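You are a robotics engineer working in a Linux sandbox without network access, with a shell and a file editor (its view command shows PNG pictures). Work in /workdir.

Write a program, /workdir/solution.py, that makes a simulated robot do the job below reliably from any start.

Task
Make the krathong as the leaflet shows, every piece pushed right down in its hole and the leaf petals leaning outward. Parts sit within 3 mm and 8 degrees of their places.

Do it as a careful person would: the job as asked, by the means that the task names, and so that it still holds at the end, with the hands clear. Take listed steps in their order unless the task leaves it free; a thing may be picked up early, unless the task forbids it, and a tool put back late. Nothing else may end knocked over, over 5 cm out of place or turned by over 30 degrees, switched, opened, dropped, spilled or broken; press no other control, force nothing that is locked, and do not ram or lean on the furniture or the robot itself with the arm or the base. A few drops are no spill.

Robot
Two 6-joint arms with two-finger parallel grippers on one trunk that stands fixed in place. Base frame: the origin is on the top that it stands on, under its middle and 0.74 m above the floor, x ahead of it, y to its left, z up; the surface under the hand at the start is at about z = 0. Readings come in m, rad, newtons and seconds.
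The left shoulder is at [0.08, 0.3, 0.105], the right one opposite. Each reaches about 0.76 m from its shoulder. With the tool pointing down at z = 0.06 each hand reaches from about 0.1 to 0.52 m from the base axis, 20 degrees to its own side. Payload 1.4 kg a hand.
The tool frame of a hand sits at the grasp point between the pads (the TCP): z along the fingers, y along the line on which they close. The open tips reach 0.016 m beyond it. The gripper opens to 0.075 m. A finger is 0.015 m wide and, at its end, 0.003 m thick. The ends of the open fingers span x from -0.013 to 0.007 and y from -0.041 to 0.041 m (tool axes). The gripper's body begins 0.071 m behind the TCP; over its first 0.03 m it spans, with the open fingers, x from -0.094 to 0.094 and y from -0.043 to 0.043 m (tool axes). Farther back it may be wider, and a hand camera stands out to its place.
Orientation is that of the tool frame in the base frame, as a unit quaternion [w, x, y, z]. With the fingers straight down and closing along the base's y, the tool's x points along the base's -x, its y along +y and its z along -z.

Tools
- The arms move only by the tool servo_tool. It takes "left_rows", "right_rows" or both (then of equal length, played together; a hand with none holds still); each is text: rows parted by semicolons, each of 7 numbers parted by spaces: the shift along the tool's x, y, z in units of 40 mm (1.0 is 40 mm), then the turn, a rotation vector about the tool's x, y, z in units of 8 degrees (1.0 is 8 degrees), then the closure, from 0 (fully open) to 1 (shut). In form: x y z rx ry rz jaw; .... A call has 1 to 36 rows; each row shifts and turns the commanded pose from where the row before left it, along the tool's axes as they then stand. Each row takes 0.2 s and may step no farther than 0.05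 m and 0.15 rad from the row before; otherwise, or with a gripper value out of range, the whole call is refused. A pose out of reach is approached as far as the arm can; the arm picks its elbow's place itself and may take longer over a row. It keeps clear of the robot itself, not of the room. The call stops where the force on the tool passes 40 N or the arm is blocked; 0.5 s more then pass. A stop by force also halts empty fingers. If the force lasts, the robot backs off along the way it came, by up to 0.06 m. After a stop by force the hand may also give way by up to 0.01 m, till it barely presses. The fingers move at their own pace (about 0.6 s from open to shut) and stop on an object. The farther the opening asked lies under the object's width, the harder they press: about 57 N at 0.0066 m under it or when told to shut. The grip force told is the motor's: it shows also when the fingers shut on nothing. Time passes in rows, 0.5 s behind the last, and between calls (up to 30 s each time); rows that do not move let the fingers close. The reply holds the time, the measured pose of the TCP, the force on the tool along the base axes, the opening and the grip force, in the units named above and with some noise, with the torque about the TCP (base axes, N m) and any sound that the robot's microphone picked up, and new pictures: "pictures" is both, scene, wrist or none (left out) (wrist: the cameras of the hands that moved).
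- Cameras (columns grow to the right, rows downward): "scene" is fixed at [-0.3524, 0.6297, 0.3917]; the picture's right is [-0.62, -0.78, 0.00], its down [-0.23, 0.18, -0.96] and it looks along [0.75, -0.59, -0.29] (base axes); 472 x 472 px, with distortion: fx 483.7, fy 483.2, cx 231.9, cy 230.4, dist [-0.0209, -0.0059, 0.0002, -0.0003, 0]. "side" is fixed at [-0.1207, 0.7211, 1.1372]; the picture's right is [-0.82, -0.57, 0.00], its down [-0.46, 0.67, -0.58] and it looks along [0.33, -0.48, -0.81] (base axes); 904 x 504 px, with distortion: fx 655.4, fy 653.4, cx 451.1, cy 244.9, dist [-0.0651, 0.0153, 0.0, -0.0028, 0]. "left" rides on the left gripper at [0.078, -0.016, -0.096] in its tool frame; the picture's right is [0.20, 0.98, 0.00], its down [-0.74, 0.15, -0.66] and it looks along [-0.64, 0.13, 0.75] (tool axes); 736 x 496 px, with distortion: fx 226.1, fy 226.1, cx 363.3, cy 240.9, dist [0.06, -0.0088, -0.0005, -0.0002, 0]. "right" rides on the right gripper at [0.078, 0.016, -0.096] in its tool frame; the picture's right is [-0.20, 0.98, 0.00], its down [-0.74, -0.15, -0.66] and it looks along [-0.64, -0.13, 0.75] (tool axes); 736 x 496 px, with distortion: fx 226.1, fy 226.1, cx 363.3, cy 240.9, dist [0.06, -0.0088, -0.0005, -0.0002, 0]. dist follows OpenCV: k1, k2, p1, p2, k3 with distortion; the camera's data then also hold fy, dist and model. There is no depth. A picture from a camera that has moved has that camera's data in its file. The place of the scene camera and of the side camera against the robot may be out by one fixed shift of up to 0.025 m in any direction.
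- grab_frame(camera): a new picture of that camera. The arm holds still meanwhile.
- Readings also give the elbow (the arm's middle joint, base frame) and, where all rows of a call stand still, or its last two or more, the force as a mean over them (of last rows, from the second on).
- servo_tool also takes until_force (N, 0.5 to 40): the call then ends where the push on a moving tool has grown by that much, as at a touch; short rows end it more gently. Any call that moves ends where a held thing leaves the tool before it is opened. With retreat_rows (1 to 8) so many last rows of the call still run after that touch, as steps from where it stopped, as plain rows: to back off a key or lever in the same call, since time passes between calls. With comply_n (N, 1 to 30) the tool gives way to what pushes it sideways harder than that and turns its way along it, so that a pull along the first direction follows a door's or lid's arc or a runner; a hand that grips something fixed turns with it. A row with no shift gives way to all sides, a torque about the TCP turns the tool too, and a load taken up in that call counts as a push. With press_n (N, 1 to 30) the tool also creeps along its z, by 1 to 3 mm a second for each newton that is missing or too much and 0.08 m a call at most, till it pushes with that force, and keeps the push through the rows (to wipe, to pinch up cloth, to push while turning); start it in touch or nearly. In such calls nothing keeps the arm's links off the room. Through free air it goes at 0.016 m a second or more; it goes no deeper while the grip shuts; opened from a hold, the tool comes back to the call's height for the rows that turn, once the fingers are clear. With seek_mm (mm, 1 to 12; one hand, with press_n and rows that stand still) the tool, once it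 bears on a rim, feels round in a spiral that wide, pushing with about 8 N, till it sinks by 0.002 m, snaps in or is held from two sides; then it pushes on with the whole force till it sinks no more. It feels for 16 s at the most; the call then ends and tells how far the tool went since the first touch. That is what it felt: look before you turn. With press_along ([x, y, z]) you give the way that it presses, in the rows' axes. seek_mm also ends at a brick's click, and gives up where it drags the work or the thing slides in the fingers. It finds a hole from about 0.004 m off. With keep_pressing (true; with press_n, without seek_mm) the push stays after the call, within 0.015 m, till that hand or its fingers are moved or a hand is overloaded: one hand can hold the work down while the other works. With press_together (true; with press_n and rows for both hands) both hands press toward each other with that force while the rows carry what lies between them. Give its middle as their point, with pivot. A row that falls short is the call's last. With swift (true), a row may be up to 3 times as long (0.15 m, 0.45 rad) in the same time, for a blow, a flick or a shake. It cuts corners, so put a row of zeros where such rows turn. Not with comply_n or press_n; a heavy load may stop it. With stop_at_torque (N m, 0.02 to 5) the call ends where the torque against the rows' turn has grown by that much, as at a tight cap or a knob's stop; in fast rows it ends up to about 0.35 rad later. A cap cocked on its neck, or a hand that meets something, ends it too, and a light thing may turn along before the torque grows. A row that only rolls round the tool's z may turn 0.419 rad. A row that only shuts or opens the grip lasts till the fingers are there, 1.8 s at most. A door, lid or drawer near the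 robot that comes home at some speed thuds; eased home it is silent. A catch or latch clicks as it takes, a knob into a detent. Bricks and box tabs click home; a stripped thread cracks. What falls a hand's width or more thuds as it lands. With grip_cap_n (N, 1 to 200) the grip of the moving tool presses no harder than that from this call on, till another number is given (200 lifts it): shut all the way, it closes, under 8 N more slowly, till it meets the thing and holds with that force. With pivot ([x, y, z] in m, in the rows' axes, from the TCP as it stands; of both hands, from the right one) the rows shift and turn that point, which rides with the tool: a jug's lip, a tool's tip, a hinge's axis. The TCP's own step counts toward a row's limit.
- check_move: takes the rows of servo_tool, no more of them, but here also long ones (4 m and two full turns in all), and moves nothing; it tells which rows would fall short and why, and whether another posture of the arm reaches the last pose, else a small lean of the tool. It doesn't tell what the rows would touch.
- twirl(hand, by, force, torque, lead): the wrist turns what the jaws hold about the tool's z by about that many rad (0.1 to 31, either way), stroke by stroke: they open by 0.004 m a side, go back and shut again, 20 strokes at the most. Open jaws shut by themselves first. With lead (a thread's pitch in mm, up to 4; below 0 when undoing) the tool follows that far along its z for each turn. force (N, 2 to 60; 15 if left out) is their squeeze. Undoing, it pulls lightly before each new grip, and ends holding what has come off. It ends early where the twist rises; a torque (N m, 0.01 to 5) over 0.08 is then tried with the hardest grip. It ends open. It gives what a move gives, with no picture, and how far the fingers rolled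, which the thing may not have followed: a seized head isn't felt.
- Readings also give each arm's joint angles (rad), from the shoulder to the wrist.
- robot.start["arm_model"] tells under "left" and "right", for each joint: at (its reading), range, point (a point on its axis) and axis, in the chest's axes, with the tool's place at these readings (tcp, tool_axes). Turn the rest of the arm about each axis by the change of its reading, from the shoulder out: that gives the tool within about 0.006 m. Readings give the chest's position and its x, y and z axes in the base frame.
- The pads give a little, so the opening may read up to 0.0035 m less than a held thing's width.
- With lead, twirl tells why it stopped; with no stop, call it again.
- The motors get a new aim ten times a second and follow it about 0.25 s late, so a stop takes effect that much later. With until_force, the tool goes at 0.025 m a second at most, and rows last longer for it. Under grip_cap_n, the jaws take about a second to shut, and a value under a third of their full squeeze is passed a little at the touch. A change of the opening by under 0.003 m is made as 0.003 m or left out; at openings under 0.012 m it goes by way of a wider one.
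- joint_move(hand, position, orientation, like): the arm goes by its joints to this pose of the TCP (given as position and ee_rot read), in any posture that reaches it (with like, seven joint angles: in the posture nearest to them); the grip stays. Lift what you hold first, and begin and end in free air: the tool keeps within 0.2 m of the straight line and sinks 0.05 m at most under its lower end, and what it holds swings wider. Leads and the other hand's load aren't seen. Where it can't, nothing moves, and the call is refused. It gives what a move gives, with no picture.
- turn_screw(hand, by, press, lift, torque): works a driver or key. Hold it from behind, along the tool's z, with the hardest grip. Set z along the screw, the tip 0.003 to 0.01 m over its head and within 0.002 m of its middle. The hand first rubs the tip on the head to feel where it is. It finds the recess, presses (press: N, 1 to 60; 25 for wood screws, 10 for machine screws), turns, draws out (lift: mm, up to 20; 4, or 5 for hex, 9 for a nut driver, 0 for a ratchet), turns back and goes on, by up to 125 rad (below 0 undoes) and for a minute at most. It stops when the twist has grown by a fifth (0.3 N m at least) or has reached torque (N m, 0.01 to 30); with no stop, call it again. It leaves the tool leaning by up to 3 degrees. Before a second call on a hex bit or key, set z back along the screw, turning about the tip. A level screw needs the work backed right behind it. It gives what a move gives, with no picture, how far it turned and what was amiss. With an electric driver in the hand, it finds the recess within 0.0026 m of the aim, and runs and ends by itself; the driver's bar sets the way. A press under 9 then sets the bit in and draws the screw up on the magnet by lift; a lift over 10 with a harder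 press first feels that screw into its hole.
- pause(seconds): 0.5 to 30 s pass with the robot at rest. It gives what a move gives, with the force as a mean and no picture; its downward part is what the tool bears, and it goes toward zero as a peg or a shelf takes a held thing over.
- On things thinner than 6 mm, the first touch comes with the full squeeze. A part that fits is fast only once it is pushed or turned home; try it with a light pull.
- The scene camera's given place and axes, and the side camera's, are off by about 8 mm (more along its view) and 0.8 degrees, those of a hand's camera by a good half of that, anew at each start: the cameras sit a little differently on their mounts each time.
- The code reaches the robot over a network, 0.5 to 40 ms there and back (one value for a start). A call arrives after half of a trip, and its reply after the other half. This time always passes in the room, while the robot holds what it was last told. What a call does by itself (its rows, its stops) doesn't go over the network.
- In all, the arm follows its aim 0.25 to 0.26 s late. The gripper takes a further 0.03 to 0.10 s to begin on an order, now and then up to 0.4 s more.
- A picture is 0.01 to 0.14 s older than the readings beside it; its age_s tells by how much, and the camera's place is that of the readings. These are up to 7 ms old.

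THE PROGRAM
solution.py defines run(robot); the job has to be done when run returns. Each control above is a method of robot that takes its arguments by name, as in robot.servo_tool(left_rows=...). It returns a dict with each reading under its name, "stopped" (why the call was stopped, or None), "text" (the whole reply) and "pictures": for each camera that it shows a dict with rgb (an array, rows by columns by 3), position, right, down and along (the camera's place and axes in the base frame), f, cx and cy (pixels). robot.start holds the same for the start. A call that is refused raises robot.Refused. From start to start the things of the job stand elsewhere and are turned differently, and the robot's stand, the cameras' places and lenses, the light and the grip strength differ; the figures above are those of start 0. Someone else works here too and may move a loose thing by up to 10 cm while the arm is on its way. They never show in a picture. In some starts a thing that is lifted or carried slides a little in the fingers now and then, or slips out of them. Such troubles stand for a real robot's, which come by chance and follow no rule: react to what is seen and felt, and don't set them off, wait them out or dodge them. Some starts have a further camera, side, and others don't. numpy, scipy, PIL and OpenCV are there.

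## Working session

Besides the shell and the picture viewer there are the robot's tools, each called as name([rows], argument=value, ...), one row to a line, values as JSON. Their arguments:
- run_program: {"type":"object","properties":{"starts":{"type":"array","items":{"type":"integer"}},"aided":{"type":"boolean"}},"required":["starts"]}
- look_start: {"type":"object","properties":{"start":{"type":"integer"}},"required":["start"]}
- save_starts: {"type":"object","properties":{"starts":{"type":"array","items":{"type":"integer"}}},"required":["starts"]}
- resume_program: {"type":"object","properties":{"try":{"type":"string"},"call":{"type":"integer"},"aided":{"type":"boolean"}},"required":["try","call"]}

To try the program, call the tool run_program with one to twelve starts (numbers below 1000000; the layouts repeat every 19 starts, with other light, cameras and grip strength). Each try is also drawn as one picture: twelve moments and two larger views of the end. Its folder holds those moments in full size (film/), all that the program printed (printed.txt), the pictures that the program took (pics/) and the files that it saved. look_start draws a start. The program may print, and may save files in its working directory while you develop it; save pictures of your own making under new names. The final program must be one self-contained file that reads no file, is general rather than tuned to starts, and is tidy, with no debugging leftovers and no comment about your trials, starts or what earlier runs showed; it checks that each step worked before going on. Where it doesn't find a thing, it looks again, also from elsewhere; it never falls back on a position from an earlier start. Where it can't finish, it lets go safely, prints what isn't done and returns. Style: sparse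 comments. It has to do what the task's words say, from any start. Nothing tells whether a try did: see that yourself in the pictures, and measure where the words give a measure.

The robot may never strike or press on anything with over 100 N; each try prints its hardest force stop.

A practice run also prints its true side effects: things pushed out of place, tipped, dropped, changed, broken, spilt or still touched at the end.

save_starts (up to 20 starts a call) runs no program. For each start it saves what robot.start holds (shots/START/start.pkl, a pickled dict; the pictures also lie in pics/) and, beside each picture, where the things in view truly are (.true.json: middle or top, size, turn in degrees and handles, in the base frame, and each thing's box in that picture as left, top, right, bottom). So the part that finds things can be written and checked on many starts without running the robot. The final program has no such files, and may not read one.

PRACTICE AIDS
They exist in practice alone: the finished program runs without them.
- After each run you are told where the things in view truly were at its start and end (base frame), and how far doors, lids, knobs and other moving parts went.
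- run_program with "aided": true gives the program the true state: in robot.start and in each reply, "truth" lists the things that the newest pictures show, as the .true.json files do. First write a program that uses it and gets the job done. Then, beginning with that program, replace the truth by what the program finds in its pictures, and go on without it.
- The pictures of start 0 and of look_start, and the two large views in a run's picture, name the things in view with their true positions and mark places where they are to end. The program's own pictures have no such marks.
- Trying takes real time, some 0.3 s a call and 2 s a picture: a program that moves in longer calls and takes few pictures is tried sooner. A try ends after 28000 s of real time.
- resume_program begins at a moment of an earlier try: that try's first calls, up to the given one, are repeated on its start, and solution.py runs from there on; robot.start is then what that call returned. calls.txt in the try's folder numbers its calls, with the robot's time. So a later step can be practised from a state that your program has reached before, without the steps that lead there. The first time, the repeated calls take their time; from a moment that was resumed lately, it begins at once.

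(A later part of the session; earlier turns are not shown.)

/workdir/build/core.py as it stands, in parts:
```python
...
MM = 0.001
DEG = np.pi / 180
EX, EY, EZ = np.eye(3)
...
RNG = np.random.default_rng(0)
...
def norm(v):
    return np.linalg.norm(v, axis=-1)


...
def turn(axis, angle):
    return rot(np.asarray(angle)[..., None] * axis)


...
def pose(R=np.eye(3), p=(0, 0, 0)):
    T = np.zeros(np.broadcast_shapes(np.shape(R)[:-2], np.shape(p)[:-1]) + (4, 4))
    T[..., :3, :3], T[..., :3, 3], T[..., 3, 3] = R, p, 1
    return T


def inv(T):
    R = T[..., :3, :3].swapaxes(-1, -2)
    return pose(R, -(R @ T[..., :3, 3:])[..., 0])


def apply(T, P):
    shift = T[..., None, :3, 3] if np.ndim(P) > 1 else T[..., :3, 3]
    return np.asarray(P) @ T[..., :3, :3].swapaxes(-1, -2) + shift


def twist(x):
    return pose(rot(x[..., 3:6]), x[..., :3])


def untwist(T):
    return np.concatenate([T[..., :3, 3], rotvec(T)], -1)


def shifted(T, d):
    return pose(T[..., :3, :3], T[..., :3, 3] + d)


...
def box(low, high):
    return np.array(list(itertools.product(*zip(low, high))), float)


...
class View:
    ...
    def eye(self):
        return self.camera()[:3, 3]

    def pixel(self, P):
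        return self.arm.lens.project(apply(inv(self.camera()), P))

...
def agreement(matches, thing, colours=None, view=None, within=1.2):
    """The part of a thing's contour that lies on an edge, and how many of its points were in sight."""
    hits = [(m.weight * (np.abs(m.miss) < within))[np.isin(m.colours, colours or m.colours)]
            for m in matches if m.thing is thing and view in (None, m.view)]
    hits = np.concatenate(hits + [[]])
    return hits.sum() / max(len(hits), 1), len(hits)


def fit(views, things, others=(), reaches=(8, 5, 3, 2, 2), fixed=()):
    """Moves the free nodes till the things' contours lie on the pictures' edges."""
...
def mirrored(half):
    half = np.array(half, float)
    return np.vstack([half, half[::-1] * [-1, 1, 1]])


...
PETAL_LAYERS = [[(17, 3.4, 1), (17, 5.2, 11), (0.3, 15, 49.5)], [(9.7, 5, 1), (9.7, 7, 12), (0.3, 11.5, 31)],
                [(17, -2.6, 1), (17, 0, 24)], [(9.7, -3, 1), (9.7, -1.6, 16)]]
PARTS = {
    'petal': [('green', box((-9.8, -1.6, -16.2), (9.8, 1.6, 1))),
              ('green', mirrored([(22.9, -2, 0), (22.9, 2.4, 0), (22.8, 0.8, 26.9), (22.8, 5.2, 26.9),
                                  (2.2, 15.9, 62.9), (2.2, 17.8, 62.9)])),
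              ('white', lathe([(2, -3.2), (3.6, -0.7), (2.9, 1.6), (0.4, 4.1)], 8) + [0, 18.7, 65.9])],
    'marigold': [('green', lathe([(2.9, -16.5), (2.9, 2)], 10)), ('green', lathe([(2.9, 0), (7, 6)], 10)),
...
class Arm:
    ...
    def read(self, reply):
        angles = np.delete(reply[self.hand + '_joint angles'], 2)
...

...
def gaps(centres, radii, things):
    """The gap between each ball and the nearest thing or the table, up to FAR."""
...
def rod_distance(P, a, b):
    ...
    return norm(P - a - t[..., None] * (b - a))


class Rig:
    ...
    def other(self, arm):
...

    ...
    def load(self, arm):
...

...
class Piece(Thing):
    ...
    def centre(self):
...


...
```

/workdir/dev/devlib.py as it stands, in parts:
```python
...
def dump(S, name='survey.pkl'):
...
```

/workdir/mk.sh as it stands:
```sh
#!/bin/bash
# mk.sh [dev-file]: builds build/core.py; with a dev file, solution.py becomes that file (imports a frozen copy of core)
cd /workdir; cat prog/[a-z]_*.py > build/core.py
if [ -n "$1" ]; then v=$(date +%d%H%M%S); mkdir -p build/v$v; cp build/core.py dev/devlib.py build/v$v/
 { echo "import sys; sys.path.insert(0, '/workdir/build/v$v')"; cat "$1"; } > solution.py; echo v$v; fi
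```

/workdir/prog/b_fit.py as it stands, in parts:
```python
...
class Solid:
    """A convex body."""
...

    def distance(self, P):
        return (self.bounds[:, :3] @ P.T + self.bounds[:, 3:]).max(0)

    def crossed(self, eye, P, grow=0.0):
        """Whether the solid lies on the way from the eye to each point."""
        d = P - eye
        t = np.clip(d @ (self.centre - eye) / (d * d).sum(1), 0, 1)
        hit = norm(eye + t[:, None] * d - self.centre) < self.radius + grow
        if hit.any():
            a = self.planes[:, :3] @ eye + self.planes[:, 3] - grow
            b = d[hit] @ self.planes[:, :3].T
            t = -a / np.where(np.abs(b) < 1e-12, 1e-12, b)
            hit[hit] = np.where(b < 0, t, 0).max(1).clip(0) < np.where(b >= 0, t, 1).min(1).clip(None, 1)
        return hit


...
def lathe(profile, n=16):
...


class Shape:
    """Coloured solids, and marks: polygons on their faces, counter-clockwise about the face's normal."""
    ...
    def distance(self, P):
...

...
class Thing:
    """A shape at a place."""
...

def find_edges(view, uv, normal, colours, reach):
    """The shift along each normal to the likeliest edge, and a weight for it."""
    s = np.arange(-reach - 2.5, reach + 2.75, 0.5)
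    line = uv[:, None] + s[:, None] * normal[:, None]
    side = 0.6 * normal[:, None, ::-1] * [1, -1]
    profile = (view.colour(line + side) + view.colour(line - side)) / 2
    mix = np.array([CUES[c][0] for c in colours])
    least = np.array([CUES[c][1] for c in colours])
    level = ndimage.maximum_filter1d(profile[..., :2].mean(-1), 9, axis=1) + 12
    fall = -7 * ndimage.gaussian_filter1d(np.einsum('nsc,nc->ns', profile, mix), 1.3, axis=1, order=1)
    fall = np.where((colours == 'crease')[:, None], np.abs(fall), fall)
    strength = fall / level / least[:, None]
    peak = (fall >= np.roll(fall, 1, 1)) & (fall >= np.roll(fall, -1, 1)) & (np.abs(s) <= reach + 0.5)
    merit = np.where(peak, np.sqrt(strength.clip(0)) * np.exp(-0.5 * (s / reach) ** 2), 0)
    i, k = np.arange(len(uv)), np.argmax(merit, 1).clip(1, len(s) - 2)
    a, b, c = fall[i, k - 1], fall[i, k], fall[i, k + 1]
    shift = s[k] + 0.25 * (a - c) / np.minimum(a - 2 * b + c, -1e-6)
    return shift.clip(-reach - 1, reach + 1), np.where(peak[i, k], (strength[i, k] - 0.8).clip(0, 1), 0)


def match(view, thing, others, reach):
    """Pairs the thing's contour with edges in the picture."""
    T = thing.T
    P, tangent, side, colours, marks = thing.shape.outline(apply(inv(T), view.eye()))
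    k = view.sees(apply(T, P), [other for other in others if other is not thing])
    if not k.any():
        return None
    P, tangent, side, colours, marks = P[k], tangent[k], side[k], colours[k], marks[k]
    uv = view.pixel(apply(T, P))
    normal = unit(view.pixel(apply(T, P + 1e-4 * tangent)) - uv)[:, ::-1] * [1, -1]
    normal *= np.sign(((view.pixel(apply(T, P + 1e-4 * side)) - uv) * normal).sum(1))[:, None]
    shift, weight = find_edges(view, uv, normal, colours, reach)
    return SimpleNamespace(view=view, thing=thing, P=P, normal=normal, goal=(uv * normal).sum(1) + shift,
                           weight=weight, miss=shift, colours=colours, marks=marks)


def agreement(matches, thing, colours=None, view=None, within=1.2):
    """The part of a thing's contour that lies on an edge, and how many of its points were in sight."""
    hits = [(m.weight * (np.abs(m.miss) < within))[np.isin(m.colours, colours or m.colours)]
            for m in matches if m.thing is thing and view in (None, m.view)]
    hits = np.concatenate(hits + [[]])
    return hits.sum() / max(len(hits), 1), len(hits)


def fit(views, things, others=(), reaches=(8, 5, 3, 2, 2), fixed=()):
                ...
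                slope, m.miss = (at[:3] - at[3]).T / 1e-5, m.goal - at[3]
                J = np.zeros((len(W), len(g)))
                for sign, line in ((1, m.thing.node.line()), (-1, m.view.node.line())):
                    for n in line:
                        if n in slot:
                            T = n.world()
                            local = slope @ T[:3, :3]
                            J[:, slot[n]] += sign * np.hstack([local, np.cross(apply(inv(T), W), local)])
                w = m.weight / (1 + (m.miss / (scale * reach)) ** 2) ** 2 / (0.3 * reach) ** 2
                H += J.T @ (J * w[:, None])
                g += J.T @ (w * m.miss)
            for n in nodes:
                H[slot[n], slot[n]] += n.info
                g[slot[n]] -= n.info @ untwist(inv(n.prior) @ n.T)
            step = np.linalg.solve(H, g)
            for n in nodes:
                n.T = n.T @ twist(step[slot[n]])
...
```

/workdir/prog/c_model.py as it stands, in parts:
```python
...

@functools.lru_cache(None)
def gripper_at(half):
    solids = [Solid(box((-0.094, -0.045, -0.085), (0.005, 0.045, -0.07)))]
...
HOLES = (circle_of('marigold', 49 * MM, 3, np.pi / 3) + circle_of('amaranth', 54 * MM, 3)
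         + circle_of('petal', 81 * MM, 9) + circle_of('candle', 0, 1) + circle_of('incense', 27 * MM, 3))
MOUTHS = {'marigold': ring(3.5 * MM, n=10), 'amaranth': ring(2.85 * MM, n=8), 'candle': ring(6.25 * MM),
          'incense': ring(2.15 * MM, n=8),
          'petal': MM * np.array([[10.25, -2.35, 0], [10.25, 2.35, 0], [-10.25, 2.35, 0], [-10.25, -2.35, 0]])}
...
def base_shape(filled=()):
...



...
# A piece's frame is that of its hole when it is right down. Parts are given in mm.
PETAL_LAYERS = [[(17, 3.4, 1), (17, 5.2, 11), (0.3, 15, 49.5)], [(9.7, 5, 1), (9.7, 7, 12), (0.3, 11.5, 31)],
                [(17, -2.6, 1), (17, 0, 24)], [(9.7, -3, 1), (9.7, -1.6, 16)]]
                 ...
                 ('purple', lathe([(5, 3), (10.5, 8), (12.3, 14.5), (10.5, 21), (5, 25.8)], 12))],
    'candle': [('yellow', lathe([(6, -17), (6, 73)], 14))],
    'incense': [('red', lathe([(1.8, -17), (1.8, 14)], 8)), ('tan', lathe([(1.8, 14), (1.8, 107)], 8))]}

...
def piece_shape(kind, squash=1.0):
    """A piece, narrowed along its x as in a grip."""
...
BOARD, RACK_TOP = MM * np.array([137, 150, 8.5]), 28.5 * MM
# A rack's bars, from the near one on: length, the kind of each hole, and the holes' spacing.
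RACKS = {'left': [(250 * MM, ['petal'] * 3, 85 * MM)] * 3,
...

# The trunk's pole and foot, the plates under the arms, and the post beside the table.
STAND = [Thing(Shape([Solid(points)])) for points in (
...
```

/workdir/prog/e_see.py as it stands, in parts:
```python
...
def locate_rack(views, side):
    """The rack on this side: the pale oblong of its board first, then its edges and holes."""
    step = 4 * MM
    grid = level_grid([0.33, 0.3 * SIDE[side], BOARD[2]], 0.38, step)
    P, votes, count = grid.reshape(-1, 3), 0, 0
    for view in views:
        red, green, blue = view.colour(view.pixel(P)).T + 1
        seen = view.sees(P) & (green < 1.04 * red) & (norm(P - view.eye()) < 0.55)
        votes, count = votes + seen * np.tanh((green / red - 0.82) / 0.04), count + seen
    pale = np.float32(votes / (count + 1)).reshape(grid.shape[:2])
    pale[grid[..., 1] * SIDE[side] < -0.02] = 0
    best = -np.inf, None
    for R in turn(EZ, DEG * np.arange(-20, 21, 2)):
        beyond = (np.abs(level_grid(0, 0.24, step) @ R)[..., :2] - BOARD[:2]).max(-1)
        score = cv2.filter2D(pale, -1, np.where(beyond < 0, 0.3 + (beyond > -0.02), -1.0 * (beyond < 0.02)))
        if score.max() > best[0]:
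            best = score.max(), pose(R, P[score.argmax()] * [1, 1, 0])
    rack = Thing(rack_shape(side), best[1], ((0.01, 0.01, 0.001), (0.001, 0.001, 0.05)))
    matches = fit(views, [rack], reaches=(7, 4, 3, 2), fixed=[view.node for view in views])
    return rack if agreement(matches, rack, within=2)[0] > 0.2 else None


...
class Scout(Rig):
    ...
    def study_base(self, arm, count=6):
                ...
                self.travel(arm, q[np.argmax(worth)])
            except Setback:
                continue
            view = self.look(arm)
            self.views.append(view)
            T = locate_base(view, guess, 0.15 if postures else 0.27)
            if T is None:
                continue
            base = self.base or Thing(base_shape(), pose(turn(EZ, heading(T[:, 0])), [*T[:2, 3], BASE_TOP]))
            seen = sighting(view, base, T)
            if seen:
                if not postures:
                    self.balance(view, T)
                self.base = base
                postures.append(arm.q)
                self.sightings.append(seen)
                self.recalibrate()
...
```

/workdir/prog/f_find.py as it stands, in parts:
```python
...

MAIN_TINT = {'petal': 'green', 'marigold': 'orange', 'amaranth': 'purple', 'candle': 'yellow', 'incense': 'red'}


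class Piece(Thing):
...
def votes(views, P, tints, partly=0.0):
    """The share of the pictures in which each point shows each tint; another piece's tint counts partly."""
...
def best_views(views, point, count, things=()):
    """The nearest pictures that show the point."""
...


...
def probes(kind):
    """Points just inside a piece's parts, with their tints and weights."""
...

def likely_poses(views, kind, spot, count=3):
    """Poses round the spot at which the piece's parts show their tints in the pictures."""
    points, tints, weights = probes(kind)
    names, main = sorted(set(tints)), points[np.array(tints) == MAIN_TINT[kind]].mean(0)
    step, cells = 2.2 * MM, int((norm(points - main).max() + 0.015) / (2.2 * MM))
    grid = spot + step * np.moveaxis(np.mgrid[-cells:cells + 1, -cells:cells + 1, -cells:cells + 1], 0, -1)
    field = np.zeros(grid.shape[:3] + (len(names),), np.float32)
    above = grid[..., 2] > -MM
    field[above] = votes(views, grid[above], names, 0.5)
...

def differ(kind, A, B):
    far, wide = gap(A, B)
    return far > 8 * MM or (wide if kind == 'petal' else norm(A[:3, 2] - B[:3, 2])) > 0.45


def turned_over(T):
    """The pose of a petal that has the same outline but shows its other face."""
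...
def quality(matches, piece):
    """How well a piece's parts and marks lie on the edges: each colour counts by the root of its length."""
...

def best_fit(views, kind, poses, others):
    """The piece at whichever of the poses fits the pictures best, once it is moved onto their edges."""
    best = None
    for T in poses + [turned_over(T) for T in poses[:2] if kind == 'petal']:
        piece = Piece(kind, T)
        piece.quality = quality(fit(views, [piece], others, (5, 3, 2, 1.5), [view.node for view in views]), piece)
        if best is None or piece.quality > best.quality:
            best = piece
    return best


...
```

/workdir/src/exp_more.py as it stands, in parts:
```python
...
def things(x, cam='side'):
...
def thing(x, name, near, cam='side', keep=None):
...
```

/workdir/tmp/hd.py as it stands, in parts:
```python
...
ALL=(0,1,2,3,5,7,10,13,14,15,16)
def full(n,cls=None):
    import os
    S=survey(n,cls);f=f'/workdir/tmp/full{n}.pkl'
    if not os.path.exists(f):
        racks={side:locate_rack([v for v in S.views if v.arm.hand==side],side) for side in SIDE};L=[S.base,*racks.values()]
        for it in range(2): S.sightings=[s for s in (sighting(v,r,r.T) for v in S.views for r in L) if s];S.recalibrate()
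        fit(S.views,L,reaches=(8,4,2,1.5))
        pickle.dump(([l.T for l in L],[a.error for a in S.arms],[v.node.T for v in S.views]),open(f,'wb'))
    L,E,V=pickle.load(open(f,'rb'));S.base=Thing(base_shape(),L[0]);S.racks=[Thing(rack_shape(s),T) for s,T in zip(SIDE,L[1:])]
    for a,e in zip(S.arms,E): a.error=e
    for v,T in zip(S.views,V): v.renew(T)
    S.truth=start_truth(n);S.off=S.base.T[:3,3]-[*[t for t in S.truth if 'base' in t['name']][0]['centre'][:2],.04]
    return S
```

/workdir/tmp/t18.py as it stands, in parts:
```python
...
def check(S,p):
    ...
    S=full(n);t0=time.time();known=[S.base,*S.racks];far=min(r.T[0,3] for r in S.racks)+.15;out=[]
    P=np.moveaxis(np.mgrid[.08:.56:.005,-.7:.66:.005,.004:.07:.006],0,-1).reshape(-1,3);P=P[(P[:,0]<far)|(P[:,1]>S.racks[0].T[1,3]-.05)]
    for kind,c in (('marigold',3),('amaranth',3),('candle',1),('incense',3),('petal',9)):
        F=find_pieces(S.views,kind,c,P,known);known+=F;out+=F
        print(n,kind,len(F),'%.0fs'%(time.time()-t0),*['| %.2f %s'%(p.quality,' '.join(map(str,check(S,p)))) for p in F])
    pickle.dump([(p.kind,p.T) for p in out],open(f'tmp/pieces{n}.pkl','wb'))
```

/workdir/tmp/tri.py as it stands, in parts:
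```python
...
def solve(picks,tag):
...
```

View /workdir/tmp/m.png

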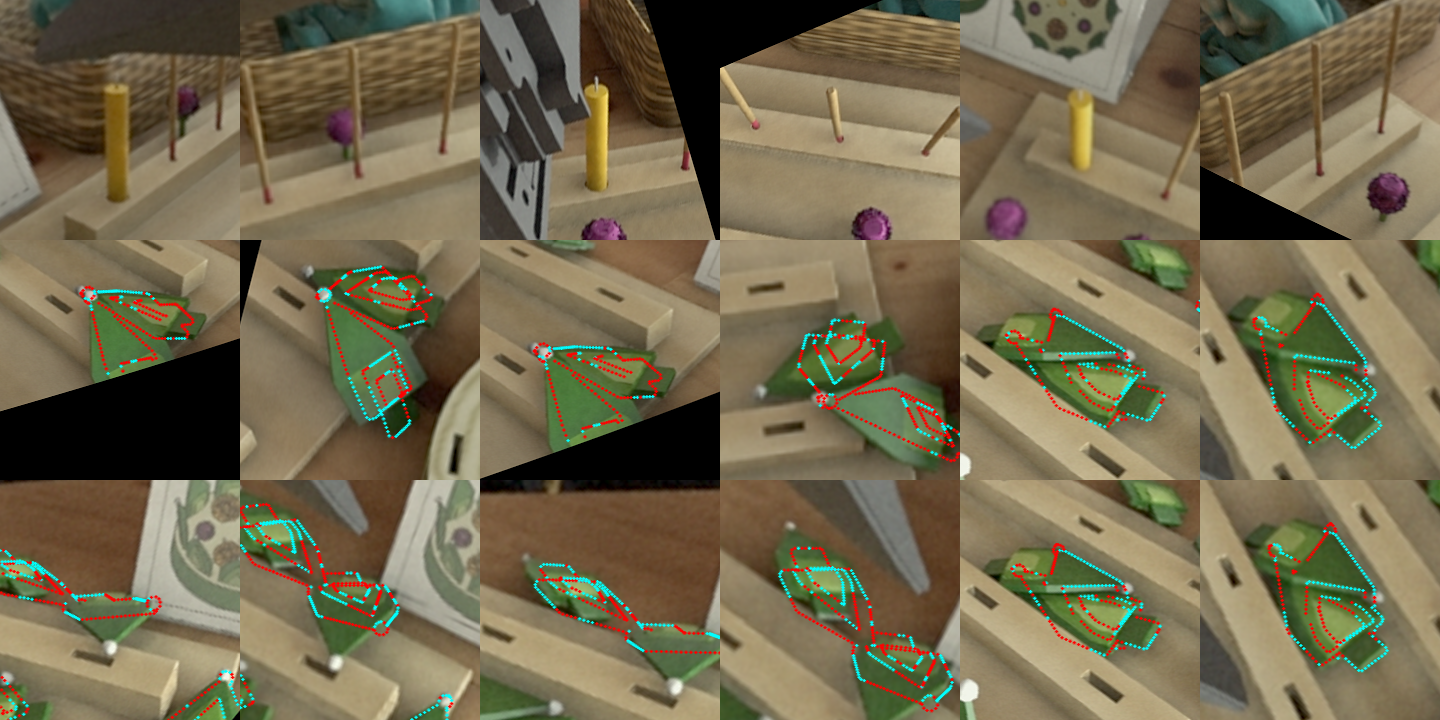

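```bash
cd /workdir; python3 - <<'E'
s=open('prog/f_find.py').read()
a=s.index("def likely_poses(");b=s.index("def differ(")
s=s[:a]+'''def clearance(P, things):
    """How far points are from the table and the things."""
    return gaps(P, 0.0, things)


def likely_poses(views, kind, spot, known, count=5):
    """Poses round the spot at which the piece rests on something, and its parts show their tints in the pictures."""
    points, tints, weights = probes(kind)
    names, main = sorted(set(tints)), points[np.array(tints) == MAIN_TINT[kind]].mean(0)
    corners = piece_shape(kind).points[::1 if kind == 'petal' else 3]
    step, cells = 2.2 * MM, int((min(norm(corners - main).max(), 0.06) + 0.018) / (2.2 * MM))
    grid = spot + step * np.moveaxis(np.mgrid[-cells:cells + 1, -cells:cells + 1, -cells:cells + 1], 0, -1)
    free, field = clearance(grid, known), np.zeros(grid.shape[:3] + (len(names),), np.float32)
    field[free > -2 * MM] = votes(views, grid[free > -2 * MM], names, 0.5)
    field = ndimage.gaussian_filter(field, (0.6, 0.6, 0.6, 0))
    which = [names.index(tint) for tint in tints]

    def cell(T, P):
        return tuple(np.moveaxis(np.rint((apply(T, P) - spot) / step).astype(int).clip(-cells, cells) + cells, -1, 0))

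    def merit(T):
        lowest = free[cell(T, corners)].min(-1)
        return field[(*cell(T, points), which)] @ weights - 25 * (np.abs(lowest) - 2.5 * MM).clip(0, 0.01)

    n = 24000 if kind == 'petal' else 6000
    R = (turn(EZ, RNG.uniform(-np.pi, np.pi, n)) @ turn(EX, RNG.normal(np.pi / 2, 0.6, n))
         @ turn(EZ, np.pi * RNG.integers(2, size=n) + RNG.normal(0, 0.6, n)))
    T = pose(R, RNG.normal(spot, 8 * MM, (n, 3)) - R @ main)
    if kind == 'petal':
        bud, odds = points[tints.index('white')], field[..., names.index('white')].ravel().astype(float) ** 8 + 1e-12
        T[::2, :3, 3] = grid.reshape(-1, 3)[RNG.choice(len(odds), n // 2, p=odds / odds.sum())] - R[::2] @ bud
    T = T[norm(apply(T, main) - spot) < 0.03]
    for keep, scale in ((400, 1), (300, 0.7), (200, 0.5), (150, 0.4), (100, 0.3), (100, 0.2), (100, 0.15)):
        T = T[np.argsort(-merit(T))[:keep]]
        moves = RNG.normal(size=(len(T), 16, 6)) * np.repeat([3 * MM, 12 * DEG], 3) * scale
        moves[:, 0] = 0
        pivots = pose(p=points[RNG.integers(len(points), size=(len(T), 16))])
        T = T[:, None] @ pivots @ twist(moves) @ inv(pivots)
        T = T[np.arange(len(T)), merit(T).argmax(1)]
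    chosen = []
    for each in T[np.argsort(-merit(T))]:
        if merit(each) > 0.35 and all(differ(kind, each, other) for other in chosen):
            chosen.append(each)
    return chosen[:count]


'''+s[b:]
a=s.index("def best_fit(")
s=s[:a]+'''def fitted(views, kind, T, others, upright=False):
    piece = Piece(kind, T, ((4 * MM, 4 * MM, 0.5 * MM), (DEG, DEG, 4 * DEG)) if upright else (6 * MM, 12 * DEG))
    piece.quality = quality(fit(views, [piece], others, (5, 3, 2, 1.5), [view.node for view in views]), piece)
    points, tints, weights = probes(kind)
    shown = votes(views, apply(piece.T, points), [MAIN_TINT[kind]])[np.array(tints) == MAIN_TINT[kind]]
    sunk = 0 if upright else -clearance(apply(piece.T, piece.shape.points), others).min()
    piece.quality += 0.12 * upright - 0.5 * max(0.3 - shown.max(), 0) / 0.3 - 30 * max(abs(sunk) - 3 * MM, 0)
    return piece


def standing_poses(kind, spot, known):
    """How the piece could stand at the spot: in a hole, or a flower on its stem."""
    holes = [thing.T @ T for thing in known for name, T in getattr(thing, 'holes', ()) if name == kind]
    poses = [T for T in holes if norm((T[:3, 3] - spot)[:2]) < 0.025]
    if kind == 'petal':
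        poses += [T @ pose(turn(EZ, np.pi)) for T in poses]
    elif kind in ('marigold', 'amaranth'):
        column = spot * [1, 1, 0] + np.arange(0, 0.05, 0.5 * MM)[:, None] * EZ
        ground = column[np.argmax(clearance(column, [thing for thing in known if not isinstance(thing, Piece)]) > 0)]
        poses.append(pose(p=ground - piece_shape(kind).points[:, 2].min() * EZ))
    return poses


def piece_at(views, kind, spot, known):
    """The piece that best explains what the pictures show at the spot."""
    views = best_views(views, spot, 9, known)
    if len(views) < 2:
        return None
    tries = [fitted(views, kind, T, known, True) for T in standing_poses(kind, spot, known)]
    if not any(piece.quality > SURE for piece in tries):
        for T in likely_poses(views, kind, spot, known):
            tries.append(fitted(views, kind, T, known))
            if kind == 'petal':
                tries.append(fitted(views, kind, turned_over(tries[-1].T), known))
            if max(piece.quality for piece in tries) > SURE:
                break
    return max(tries, key=lambda piece: piece.quality, default=None)


def find_pieces(views, kind, count, P, known):
    """Up to so many pieces of a kind that lie among the points and are not known yet; the clearest are taken first."""
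    if kind == 'incense':
        P = np.vstack([P] + [(thing.T @ T)[:3, 3] + 4 * MM * EZ for thing in known
                             for name, T in getattr(thing, 'holes', ()) if name == kind])
    share = votes(views, P, [MAIN_TINT[kind]])[:, 0]
    k = (share > 0.3) & (clearance(P, known) > 0)
    P, share, found = P[k], share[k], []
    for least in (SURE, 0.45, 0.3):
        pieces = [thing for thing in known if isinstance(thing, Piece)] + found
        open_, doubtful = clearance(P, pieces) > np.minimum(7 * MM, P[:, 2] - MM), []
        for _ in range(2 * (count - len(found)) + 2):
            if len(found) == count or not open_.any():
                break
            mass = [(share * open_)[near] @ share[near] ** 3 for near in cKDTree(P).query_ball_point(P, 13 * MM)]
            spot = P[np.argmax(mass * open_)]
            piece = piece_at(views, kind, spot, known + found)
            open_ &= norm(P - spot) > 20 * MM
            if piece and piece.quality > least and all(norm(piece.centre - other.centre) > 9 * MM for other in found):
                found.append(piece)
            if piece and piece.quality > 0.3:
                open_ &= piece.shape.distance(apply(inv(piece.T), P)) > 7 * MM
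    return found
'''
s=s.replace("'incense': 'red'}\n","'incense': 'red'}\nSURE = 0.62\n")
open('prog/f_find.py','w').write(s)
s=open('prog/c_model.py').read()
a=s.index("@functools.lru_cache(None)\ndef rack_shape");b=s.index("# The trunk's pole")
s=s[:a]+'''def rack_holes(side):
    return [(kind, pose(turn(EZ, -np.pi / 2), (x, (k - (len(kinds) - 1) / 2) * spacing, RACK_TOP)))
            for x, _, kinds, spacing in RACKS[side] for k, kind in enumerate(kinds)]


@functools.lru_cache(None)
def rack_shape(side):
    tops = [np.array([[1, 1, 0], [-1, 1, 0], [-1, -1, 0], [1, -1, 0]]) * [13 * MM, length / 2, 0] + [x, 0, RACK_TOP]
            for x, length, _, _ in RACKS[side]]
    solids = [Solid(box(-BOARD * [1, 1, 0], BOARD), 'pale')] + [Solid(np.vstack([top, top * [1, 1, 0]])) for top in tops]
    marks = [(top, EZ, 'light') for top in tops] + [(apply(T, MOUTHS[kind]), EZ, 'dark') for kind, T in rack_holes(side)]
    return Shape(solids, marks, 7 * MM)


class Holder(Thing):
    """The base or a rack."""

    def __init__(self, shape, holes, T, spread=None):
        super().__init__(shape, T, spread)
        self.holes = holes


'''+s[b:]
a=s.index("# A rack's bars");b=s.index("def rack_holes")
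s=s[:a]+'''# A rack's bars: place, length, the kind of each hole, and the holes' spacing.
RACKS = {'left': [(x * MM, 250 * MM, ['petal'] * 3, 85 * MM) for x in (-85, 0, 85)],
         'right': [(-85 * MM, 230 * MM, ['marigold'] * 3, 80 * MM), (0, 230 * MM, ['amaranth'] * 3, 80 * MM),
                   (85 * MM, 250 * MM, ['incense'] * 3 + ['candle'], 60 * MM)]}


'''+s[b:]
s=s.replace("""    'candle': [('yellow', lathe([(6, -17), (6, 73)], 14))],""","""    'candle': [('yellow', lathe([(6, -17), (6, 73)], 14)), ('white', lathe([(0.9, 73), (0.9, 81)], 6))],""").replace("(1.8, 14)","(1.8, 9)")
open('prog/c_model.py','w').write(s)
s=open('prog/e_see.py').read()
s=s.replace("rack = Thing(rack_shape(side), best[1],","rack = Holder(rack_shape(side), rack_holes(side), best[1],").replace("base = self.base or Thing(base_shape(), pose(","base = self.base or Holder(base_shape(), HOLES, pose(")
open('prog/e_see.py','w').write(s)
s=open('tmp/hd.py').read()
s=s.replace("S.base=Thing(base_shape(),L[0]);S.racks=[Thing(rack_shape(s),T)","S.base=Holder(base_shape(),HOLES,L[0]);S.racks=[Holder(rack_shape(s),rack_holes(s),T)")
open('tmp/hd.py','w').write(s)
s=open('tmp/t18.py').read()
s=s.replace("""        print(n,kind,len(F),'%.0fs'%(time.time()-t0),*['| %.2f %s'%(p.quality,' '.join(map(str,check(S,p)))) for p in F])""","""        ch=[check(S,p) for p in F];bad=[(norm(e[0])>7 or abs(e[1]-e[2])>7 if len(e)==3 else e[1]>3) or p.quality<.5 for p,e in zip(F,ch)]
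        line+=' %s%d %.2f'%(kind[0],len(F),np.median([p.quality for p in F]))+''.join(' <%d: %.2f %s>'%(out.index(p),p.quality,' '.join(map(str,e))) for p,e,b in zip(F,ch,bad) if b)""").replace(";out=[]",";out=[];line=''").replace("    pickle.dump([(p.kind","    print(n,'%.0fs'%(time.time()-t0),line,flush=True)\n    pickle.dump([(p.kind")
open('tmp/t18.py','w').write(s)
E
./mk.sh; export OMP_NUM_THREADS=1 OPENBLAS_NUM_THREADS=1; (python3 tmp/t18.py 0 1 2 3 5 7 & python3 tmp/t18.py 10 13 14 15 16; wait) 2>&1 | grep -v Warn
```

```text
  return _methods._mean(a, axis=axis, dtype=dtype,
  ret = ret.dtype.type(ret / rcount)
10 42s  m3 0.64 <1: 0.64 [-2. -5. -0.] 20 0> a3 0.89 c1 0.92 i0 nan p9 0.85 <12: 0.96 [7. 1. 2.] 1 0>
0 64s  m3 0.55 a3 0.69 c1 0.91 i1 0.73 p8 0.80
1 37s  m3 0.66 a3 0.87 <3: 0.62 [ 1. -1. -7.] 2 0> c1 0.98 i1 0.31 <7: 0.31 [-183. -345.   33.] 106> p9 0.89
13 69s  m3 0.52 <1: 0.52 [-7.  2.  1.] 10 0> <2: 0.45 [-9.  1.  2.] 4 0> a3 0.74 <4: 0.84 [-7. -2. -2.] 2 0> <5: 0.68 [-4. -3. -5.] 3 0> c1 0.93 i1 0.41 <7: 0.41 [-199.  846.   68.] 123> p9 0.77 <9: 0.79 [8. 5. 2.] 1 0> <10: 0.75 [11.  5. -2.] 84 84> <14: 0.85 [ 7. -0.  1.] 86 84> <15: 0.34 [ 4. -9.  2.] 77 78> <16: 0.39 [-3. 27.  4.] 77 78>
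  return _methods._mean(a, axis=axis, dtype=dtype,
  ret = ret.dtype.type(ret / rcount)
2 41s  m3 0.66 <0: 0.63 [ 5. -5.  1.] 2 0> <2: 0.74 [8. 1. 0.] 83 90> a3 0.71 c1 0.96 i0 nan p9 0.83 <9: 0.86 [-7. -2. -1.] 77 78> <11: 0.74 [-9.  1. -1.] 59 58> <12: 0.78 [-9. -1. -1.] 59 58>
14 54s  m3 0.61 a3 0.67 <4: 0.63 [ 3. -4.  1.] 26 0> c1 0.96 i0 nan p9 0.90 <15: 0.66 [ -5. -10.   1.] 85 0>
3 54s  m3 0.63 <0: 0.63 [ 3. -2. -3.] 1 60> a3 0.83 c1 0.92 i0 nan p9 0.79 <10: 0.69 [ 4. -2. -7.] 92 107>
15 42s  m3 0.64 <2: 0.49 [-1. -1. -6.] 1 0> a3 0.83 <4: 0.64 [  0. -10.   2.] 30 0> c1 0.82 i0 nan p9 0.79
5 49s  m3 0.63 a3 0.89 c1 0.96 i1 0.32 <7: 0.32 [-250. -299.   44.] 113> p9 0.81 <15: 0.39 [  4. -15.  -0.] 58 0> <16: 0.39 [-17.   6.  10.] 56 107>
16 59s  m2 0.57 <0: 0.71 [10. -5.  2.] 16 0> <1: 0.44 [ 6. -8.  1.] 61 60> a3 0.65 <3: 0.65 [11. -3.  1.] 14 0> <4: 0.65 [10. -5.  1.] 22 0> c1 0.91 i1 0.34 <6: 0.34 [-186.  897.   17.] 99> p9 0.77 <7: 0.64 [-6.  4. -2.] 55 55> <11: 0.79 [-9.  3. -1.] 52 51> <12: 0.88 [-6.  8. -3.] 87 87> <14: 0.33 [-7.  2.  3.] 66 78> <15: 0.32 [-8.  4. 15.] 91 79>
7 63s  m3 0.68 <2: 0.49 [ 3. -1.  2.] 29 0> a3 0.69 c1 0.93 i3 0.30 <7: 0.30 [-204.  939.   23.] 9> <8: 0.31 [-256.  920.   20.] 24> <9: 0.30 [-205.  955.    3.] 89> p9 0.80 <16: 0.47 [ -7. -31.  10.] 105 84> <17: 0.50 [ 2.  2. -1.] 74 107> <18: 0.33 [ -8. -11.   3.] 72 78>
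```

```bash
cd /workdir; cat > tmp/t20.py <<'E'
from hd import *
import core
NAME={'petal':'petal','marigold':'marigold','amaranth':'globe'}
obs={k:[] for k in PARTS}
for n in ALL:
    S=full(n);known=[S.base,*S.racks];F=[Piece(k,T) for k,T in pickle.load(open(f'tmp/pieces{n}.pkl','rb')) if k!='incense']
    F+=[Piece('incense',S.racks[1].T@T) for k,T in S.racks[1].holes if k=='incense']
    for p in F:
        sp=(3*MM,4*DEG);T=p.T
        if p.kind in NAME:
            t=min((t for t in S.truth if NAME[p.kind] in t['name']),key=lambda t:norm(t['centre']+S.off-p.centre))
            if p.kind!='petal' and t['tilt']==0: T=pose(p=[*apply(T,[0,0,.016])[:2],t['centre'][2]-.0005-p.shape.hull.centre[2]]);sp=((.003,.003,1e-5),1e-4)
            elif abs(np.arccos(T[2,2].clip(-1,1))/DEG-t['tilt'])>4 or norm(t['centre']+S.off-p.centre)>.012: continue
            elif t['tilt']==0: T=standing_poses('petal',T[:3,3],known)[0 if T[0,1]>0 else 1];sp=((.0004,.0004,1e-5),.002)
        else: T=standing_poses(p.kind,T[:3,3],known)[0];sp=((.0004,.0004,1e-5),.01)
        V=[v for v in best_views(S.views,p.centre,7,known) if norm(v.eye()-p.centre)<.36]
        if len(V)>2: obs[p.kind].append([V,T,sp,known+[f for f in F if f is not p and norm(f.centre-p.centre)<.15]])
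def petal(x):
    tw,tt,tl,bw,b0,b1,sw,sz,s0,s1,aw,az,a0,a1,by,bz,br=x[:17];L=x[17:].reshape(-1,3)
    PARTS['petal']=[('green',box((-tw,-tt,-tl),(tw,tt,1))),('green',mirrored([(bw,b0,0),(bw,b1,0),(sw,s0,sz),(sw,s1,sz),(aw,a0,az),(aw,a1,az)])),('white',lathe([(.55*br,-.9*br),(br,-.2*br),(.8*br,.45*br),(.1*br,1.15*br)],8)+[0,by,bz])]
    PETAL_LAYERS[:]=[L[:3],L[3:6],L[6:8],L[8:]]
def flower(kind,c,n):
    def f(x):
        PARTS[kind]=[('green',lathe([(x[0],x[1]),(x[0],2)],10)),('green',lathe([(x[0],x[2]),x[3:5]],10)),(c,lathe(x[5:].reshape(-1,2),n))]
    return f
def candle(x): PARTS['candle']=[('yellow',lathe([(x[0],-17),(x[0],x[1])],14)),('white',lathe([(x[2],x[1]),(x[2],x[3])],6))]
def incense(x): PARTS['incense']=[('red',lathe([(x[0],-17),(x[0],x[1])],8)),('tan',lathe([(x[2],x[1]),(x[2],x[3])],8))]
M={'petal':(petal,np.r_[9.8,1.6,16.2,22.9,-2,2.4,22.8,26.9,.8,5.2,2.2,62.9,15.9,17.8,18.7,65.9,3.6,np.vstack(PETAL_LAYERS).ravel()]),
 'marigold':(flower('marigold','orange',14),np.r_[2.9,-16.5,0,7,6,7,5,15,8,18.3,15,16.5,22,10,27,3,28.5]),
 'amaranth':(flower('amaranth','purple',12),np.r_[2.3,-16.5,-1,6,4,5,3,10.5,8,12.3,14.5,10.5,21,5,25.8]),'candle':(candle,np.r_[6,73,.9,81.]),'incense':(incense,np.r_[1.8,9,1.8,107.])}
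def verts(kind): return [p*MM for c,p in PARTS[kind]]+([mirrored(l)*MM for l in PETAL_LAYERS] if kind=='petal' else [])
for kind in sys.argv[1:]:
    make,x0=M[kind];x=x0.copy()
    for it in range(4):
        make(x);piece_shape.cache_clear();Vs=verts(kind);V0=np.vstack(Vs);grp=np.concatenate([[k]*len(v) for k,v in enumerate(Vs)])
        dV=[]
        for i in range(len(x)): make(x+np.eye(len(x))[i]);dV.append(np.vstack(verts(kind))-V0)
        make(x);dV=np.array(dV);ia,ib=np.array([(a,b) for a in range(len(V0)) for b in range(a) if grp[a]==grp[b]]).T
        cols=list(np.unique(piece_shape(kind).colours));H=np.diag(np.r_[[1/2.**2]*len(x),[1/.3**2]*len(cols)]);g=np.r_[(x0-x)/4,[0]*len(cols)];Q=[]
        for o in obs[kind]:
            V,T,sp,oth=o;p=Piece(kind,T,sp);ms=fit(V,[p],oth,(4,3,2),[v.node for v in V]);Q.append([agreement(ms,p,[c])[0] for c in cols])
            Js=[];rs=[];ws=[]
            for m in ms:
                k=rod_distance(m.P[:,None],V0[ia],V0[ib]).argmin(1);t=(norm(m.P-V0[ia[k]])/(norm(V0[ib[k]]-V0[ia[k]])+1e-9))[:,None]
                at=(m.view.pixel(apply(p.T,m.P+1e-5*np.eye(4,3)[:,None]))*m.normal).sum(-1);sl=(at[:3]-at[3]).T/1e-5
                Js.append(np.c_[((dV[:,ia[k]]*(1-t)+dV[:,ib[k]]*t)*sl).sum(-1).T,m.colours[:,None]==np.array(cols),sl,np.cross(m.P,sl)]);rs.append(m.goal-at[3]);ws.append(m.weight/(1+(rs[-1]/1.2)**2)**2)
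            J=np.vstack(Js);r=np.concatenate(rs);w=np.concatenate(ws)*.3;h=J.T@(J*w[:,None]);b=J.T@(w*r);h[-6:,-6:]+=p.node.info
            K=h[:-6,-6:]@np.linalg.inv(h[-6:,-6:]);H+=h[:-6,:-6]-K@h[-6:,:-6];g+=b[:-6]-K@(b[-6:]-p.node.info@untwist(inv(p.node.prior)@p.T))
        d=np.linalg.solve(H,g);x=x+d[:len(x)]
        if it in(0,3): print(kind,len(Q),dict(zip(map(str,cols),np.mean(Q,0).round(2).tolist())),'bias px',d[len(x):])
    print(x.round(1).tolist())
E
export OMP_NUM_THREADS=1 OPENBLAS_NUM_THREADS=1; (python3 tmp/t20.py petal & python3 tmp/t20.py marigold amaranth candle incense; wait) 2>&1
```

```text
marigold 21 {'green': 0.33, 'orange': 0.46} bias px [0.01 0.34]
marigold 21 {'green': 0.33, 'orange': 0.49} bias px [-0.    0.29]
[3.2, -15.3, -0.2, 7.6, 5.5, 7.0, 5.0, 16.4, 9.5, 18.5, 14.2, 16.7, 21.5, 9.6, 26.6, 3.0, 28.5]
amaranth 17 {'green': 0.56, 'purple': 0.78} bias px [0.1  0.03]
amaranth 17 {'green': 0.65, 'purple': 0.93} bias px [ 0.07 -0.2 ]
[2.6, -16.1, -1.5, 6.2, 3.6, 5.3, 2.2, 12.4, 9.1, 13.3, 13.6, 11.1, 20.3, 6.3, 25.8]
candle 3 {'white': 0.86, 'yellow': 0.85} bias px [ 0.08 -0.02]
candle 3 {'white': 0.84, 'yellow': 0.94} bias px [ 0.07 -0.16]
[6.6, 72.4, 1.0, 81.1]
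incense 14 {'red': 0.82, 'tan': 0.64} bias px [0.12 0.03]
incense 14 {'red': 0.86, 'tan': 0.66} bias px [0.19 0.05]
[1.9, 7.7, 1.7, 105.4]
petal 53 {'green': 0.88, 'light': 0.71, 'white': 0.7} bias px [-0.08  0.1  -0.02]
petal 53 {'green': 0.93, 'light': 0.89, 'white': 0.82} bias px [-0.16  0.07 -0.07]
[10.2, 1.6, 16.5, 23.4, -2.4, 2.4, 23.6, 27.5, 0.9, 5.0, 2.4, 64.2, 16.0, 18.4, 19.1, 67.4, 3.6, 17.0, 3.4, 0.7, 16.9, 5.0, 12.3, 1.3, 15.8, 49.3, 9.5, 4.6, 0.8, 9.3, 6.6, 12.5, 0.5, 12.2, 30.3, 17.5, -3.7, 0.5, 16.5, 0.5, 25.4, 9.9, -4.7, 0.7, 8.8, -2.0, 17.3]
```

```bash
cd /workdir; python3 - <<'E'
s=open('prog/c_model.py').read()
a=s.index("PETAL_LAYERS = ");b=s.index("@functools.lru_cache(None)\ndef piece_shape")
s=s[:a]+'''PETAL_LAYERS = [[(17, 3.4, 0.7), (16.9, 5, 12.3), (1.3, 15.8, 49.3)], [(9.5, 4.6, 0.8), (9.3, 6.6, 12.5), (0.5, 12.2, 30.3)],
                [(17.5, -3.7, 0.5), (16.5, 0.5, 25.4)], [(9.9, -4.7, 0.7), (8.8, -2, 17.3)]]
PARTS = {
    'petal': [('green', box((-10, -1.5, -16.4), (10, 1.5, 1))),
              ('green', mirrored([(23.2, -2.3, 0), (23.2, 2.3, 0), (23.4, 1, 27.5), (23.4, 4.9, 27.5),
                                  (2.3, 16.1, 64.2), (2.3, 18.3, 64.2)])),
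              ('white', lathe([(2, -3.2), (3.6, -0.7), (2.9, 1.6), (0.4, 4.1)], 8) + [0, 19.1, 67.4])],
    'marigold': [('green', lathe([(3.1, -16), (3.1, 2)], 10)), ('green', lathe([(3.1, 0), (7.6, 5.5)], 10)),
                 ('orange', lathe([(7, 5), (16.6, 9.5), (18.8, 14.2), (17, 21.5), (9.8, 26.8), (3, 28.7)], 14))],
    'amaranth': [('green', lathe([(2.55, -16.2), (2.55, 2)], 10)), ('green', lathe([(2.55, -1.5), (6.2, 3.6)], 10)),
                 ('purple', lathe([(5.3, 2.3), (12.2, 9.1), (13.1, 13.6), (10.9, 20.3), (6.2, 25.8)], 12))],
    'candle': [('yellow', lathe([(6.4, -17), (6.4, 72.4)], 14)), ('white', lathe([(1, 72.4), (1, 81)], 6))],
    'incense': [('red', lathe([(1.9, -17), (1.9, 7.7)], 8)), ('tan', lathe([(1.8, 7.7), (1.8, 105.4)], 8))]}


'''+s[b:]
open('prog/c_model.py','w').write(s)
s=open('prog/b_fit.py').read()
s=s.replace("""                           weight=weight, miss=shift, colours=colours, marks=marks)""","""                           weight=weight, miss=shift, colours=colours, marks=marks, rough=1 + (colours == 'orange'))""")
s=s.replace("(np.abs(m.miss) < within))","(np.abs(m.miss) < within * m.rough))").replace("w = m.weight / (1 + (m.miss / (scale * reach)) ** 2) ** 2 / (0.3 * reach) ** 2","w = m.weight / (1 + (m.miss / (scale * reach * m.rough)) ** 2) ** 2 / (0.3 * reach * m.rough) ** 2")
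s=s.replace("find_edges(view, uv, normal, colours, reach)\n    return Simple","find_edges(view, uv, normal, colours, reach + ('orange' in colours))\n    return Simple")
open('prog/b_fit.py','w').write(s)
s=open('prog/f_find.py').read()
a=s.index("def fitted(")
s=s[:a]+'''def fitted(views, kind, T, others, upright=False):
    """A piece moved from T onto the pictures' edges. Its quality is less where it lacks its tint, floats or sinks."""
    piece = Piece(kind, T, ((4 * MM, 4 * MM, 0.5 * MM), (DEG, DEG, 4 * DEG)) if upright else (6 * MM, 12 * DEG))
    piece.quality = quality(fit(views, [piece], others, (5, 3, 2, 1.5), [view.node for view in views]), piece)
    piece.upright = upright
    if kind != 'incense':
        piece.quality -= max(0.4 - tint_share(views, piece), 0)
    if not upright:
        resting = piece.shape.solids[-1] if kind in FLOWERS else piece.shape
        sunk, floating = (clearance(apply(piece.T, part.points), others).min() for part in (piece.shape, resting))
        piece.quality -= 0.05 + 30 * (max(-sunk - 3 * MM, 0) + max(floating - 3 * MM, 0))
    return piece


def tint_share(views, piece):
    points, tints, _ = probes(piece.kind)
    tint = MAIN_TINT[piece.kind]
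    return votes(views, apply(piece.T, points[np.array(tints) == tint]), [tint]).mean()


def piece_in(views, kind, hole, known):
    """The piece that stands in a hole, if there seems to be one."""
    views = best_views(views, hole[:3, 3] + 0.02 * EZ, 9, known)
    poses = [hole, hole @ pose(turn(EZ, np.pi))][:1 + (kind == 'petal')]
    tries = [fitted(views, kind, T, known, True) for T in poses
             if len(views) > 1 and (kind == 'incense' or tint_share(views, Piece(kind, T)) > 0.4)]
    return max(tries, key=lambda piece: piece.quality, default=None)


def piece_at(views, kind, spot, known):
    """The piece that best explains what the pictures show at the spot."""
    views, tries = best_views(views, spot, 9, known), []
    if len(views) < 2:
        return None
    if kind in FLOWERS:
        column = spot * [1, 1, 0] + np.arange(0, 0.05, 0.5 * MM)[:, None] * EZ
        ground = column[np.argmax(clearance(column, [thing for thing in known if not isinstance(thing, Piece)]) > 0)]
        tries.append(fitted(views, kind, pose(p=ground - piece_shape(kind).points[:, 2].min() * EZ), known, True))
        if tries[0].quality > SURE + 0.1:
            return tries[0]
    for T in likely_poses(views, kind, spot, known):
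        tries.append(fitted(views, kind, T, known))
        if kind == 'petal':
            tries.append(fitted(views, kind, turned_over(tries[-1].T), known))
        if max(piece.quality for piece in tries) > SURE + 0.1:
            break
    return max(tries, key=lambda piece: piece.quality, default=None)


def find_pieces(views, kind, count, P, known):
    """Up to so many pieces of a kind that lie among the points and are not known yet; the clearest are taken first."""
    found, tree = [], cKDTree(P)

    def take(piece, least):
        others = [thing for thing in known + found if isinstance(thing, Piece)]
        if piece and piece.quality > least and all(norm(piece.centre - other.centre) > 9 * MM for other in others):
            found.append(piece)

    for rack in known:
        for name, T in rack.holes if isinstance(rack, Holder) else ():
            if name == kind and len(found) < count and tree.query((rack.T @ T)[:3, 3])[0] < 0.01:
                take(piece_in(views, kind, rack.T @ T, known), 0.45 if kind == 'incense' else SURE)
    if len(found) == count:
        return found
    share = votes(views, P, [MAIN_TINT[kind]])[:, 0]
    P, share = P[share > 0.3], share[share > 0.3]
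    around = cKDTree(P).query_ball_point(P, 13 * MM)
    for least in (SURE, 0.3):
        untried = (clearance(P, known + found) > 0) & (clearance(P + EZ, [Thing(thing.shape, shifted(thing.T, EZ)) for thing in known + found if isinstance(thing, Piece)]) > 7 * MM)
        for _ in range(2 * (count - len(found)) + 2):
            if len(found) == count or not untried.any():
                break
            weight = untried * share ** 4
            spot = P[np.argmax([weight[near].sum() for near in around] * untried)]
            piece = piece_at(views, kind, spot, known + found)
            take(piece, least)
            untried &= norm(P - spot) > 20 * MM
            if piece and piece.quality > 0.45:
                untried &= piece.distance(P) > 7 * MM
    return found
'''
s=s.replace("""        untried = (clearance(P, known + found) > 0) & (clearance(P + EZ, [Thing(thing.shape, shifted(thing.T, EZ)) for thing in known + found if isinstance(thing, Piece)]) > 7 * MM)
""","""        untried = np.all([thing.distance(P) > 7 * MM * isinstance(thing, Piece) for thing in known + found], 0)
""")
s=s.replace("SURE = 0.62\n","FLOWERS = ('marigold', 'amaranth')\nSURE = 0.62\n")
open('prog/f_find.py','w').write(s)
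s=open('prog/b_fit.py').read()
s=s.replace('''    def crossed(self, eye, P, grow=0.0):
        back = inv(self.T)''','''    def distance(self, P):
        return self.shape.distance(apply(inv(self.T), P))

    def crossed(self, eye, P, grow=0.0):
        back = inv(self.T)''')
open('prog/b_fit.py','w').write(s)
s=open('tmp/t18.py').read()
s=s.replace("P=P[(P[:,0]<far)|(P[:,1]>S.racks[0].T[1,3]-.05)]","P=P[((P[:,0]<far)|(P[:,1]>S.racks[0].T[1,3]-.05))&(P[:,1]<S.racks[0].T[1,3]+.29)]").replace("norm(e[0])>7","norm(e[0])>12").replace("p.quality<.5","p.quality<.6")
open('tmp/t18.py','w').write(s)
E
./mk.sh; export OMP_NUM_THREADS=1 OPENBLAS_NUM_THREADS=1; (python3 tmp/t18.py 0 1 2 3 5 7 & python3 tmp/t18.py 10 13 14 15 16; wait) 2>&1 | grep -v Warn
```

```text
10 23s  m3 0.78 a3 0.86 c1 0.80 i3 0.78 p8 0.87 <17: 0.31 [-17. -26.  13.] 55 87>
0 40s  m3 0.67 a3 0.34 <4: 0.34 [ 2. -2.  3.] 3 0> <5: 0.30 [ 8. 12. -9.] 67 0> c1 0.63 i3 0.61 <8: 0.57 [ 85. -29.  28.] 2> p8 0.81 <17: 0.41 [-2.  3. -1.] 52 49>
1 28s  m3 0.77 a3 0.62 <5: 0.57 [ 4. -3. -4.] 2 0> c1 0.62 i3 0.82 p9 0.85
13 48s  m3 0.67 <2: 0.48 [-8.  1. -6.] 2 0> a3 0.61 <5: 0.45 [-5. -2. -0.] 2 0> c1 0.55 <6: 0.55 [86. 90. 26.] 1> i3 0.77 <9: 0.75 [85. 30. 28.] 4> p8 0.80
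2 28s  m3 0.74 a3 0.46 <4: 0.46 [ 2. -1. -0.] 1 0> <5: 0.39 [ 2. -3. -8.] 1 0> c1 0.89 i3 0.58 <7: 0.58 [ 85. -88.  28.] 2> <8: 0.55 [ 84. -28.  28.] 2> p9 0.86 <18: 0.43 [-7.  2. -0.] 78 118>
14 28s  m3 0.73 a3 0.70 <5: 0.38 [ 3. -3.  2.] 25 0> c1 0.88 i3 0.70 <8: 0.59 [ 84. -28.  29.] 2> p8 0.87 <17: 0.67 [10. 19.  9.] 27 0>
15 30s  m3 0.69 a2 0.77 c1 0.52 <5: 0.52 [86. 90. 16.] 1> i3 0.73 p9 0.79
3 53s  m3 0.69 a3 0.70 <5: 0.47 [-4. -5. -4.] 2 0> c1 0.57 <6: 0.57 [86. 90. 22.] 1> i3 0.59 <8: 0.59 [ 84. -29.  28.] 1> <9: 0.52 [85. 32. 28.] 1> p8 0.72 <16: 0.43 [-0.  3. 20.] 80 84> <17: 0.53 [ 3. -4. -4.] 86 107>
16 39s  m3 0.53 <0: 0.82 [10. -5. -5.] 0 0> <1: 0.53 [ 7. -8.  2.] 65 60> <2: 0.43 [ 4. -9. -2.] 163 180> a3 0.40 <4: 0.32 [10. -4. -8.] 1 0> <5: 0.40 [ 8. -2.  2.] 2 0> c1 0.66 <6: 0.66 [85. 95. 83.] 180> i3 0.49 <7: 0.49 [ 84. -87.  28.] 2> <8: 0.46 [ 85. -27.  28.] 2> p8 0.68
5 23s  m3 0.78 a3 0.82 c1 0.89 i3 0.79 p9 0.78 <16: 0.31 [ -3. -19.  14.] 40 0> <17: 0.36 [ 12. -24.  36.] 35 0> <18: 0.35 [-6. -4.  4.] 75 96>
7 39s  m3 0.76 a3 0.67 <4: 0.67 [ 1. -3.  0.] 8 0> <5: 0.56 [ 3. -6.  3.] 30 0> c1 0.58 <6: 0.58 [86. 91. 22.] 0> i3 0.77 p9 0.80 <17: 0.30 [ 7.  6. -1.] 77 107> <18: 0.36 [ -4. -13.   2.] 75 78>
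```

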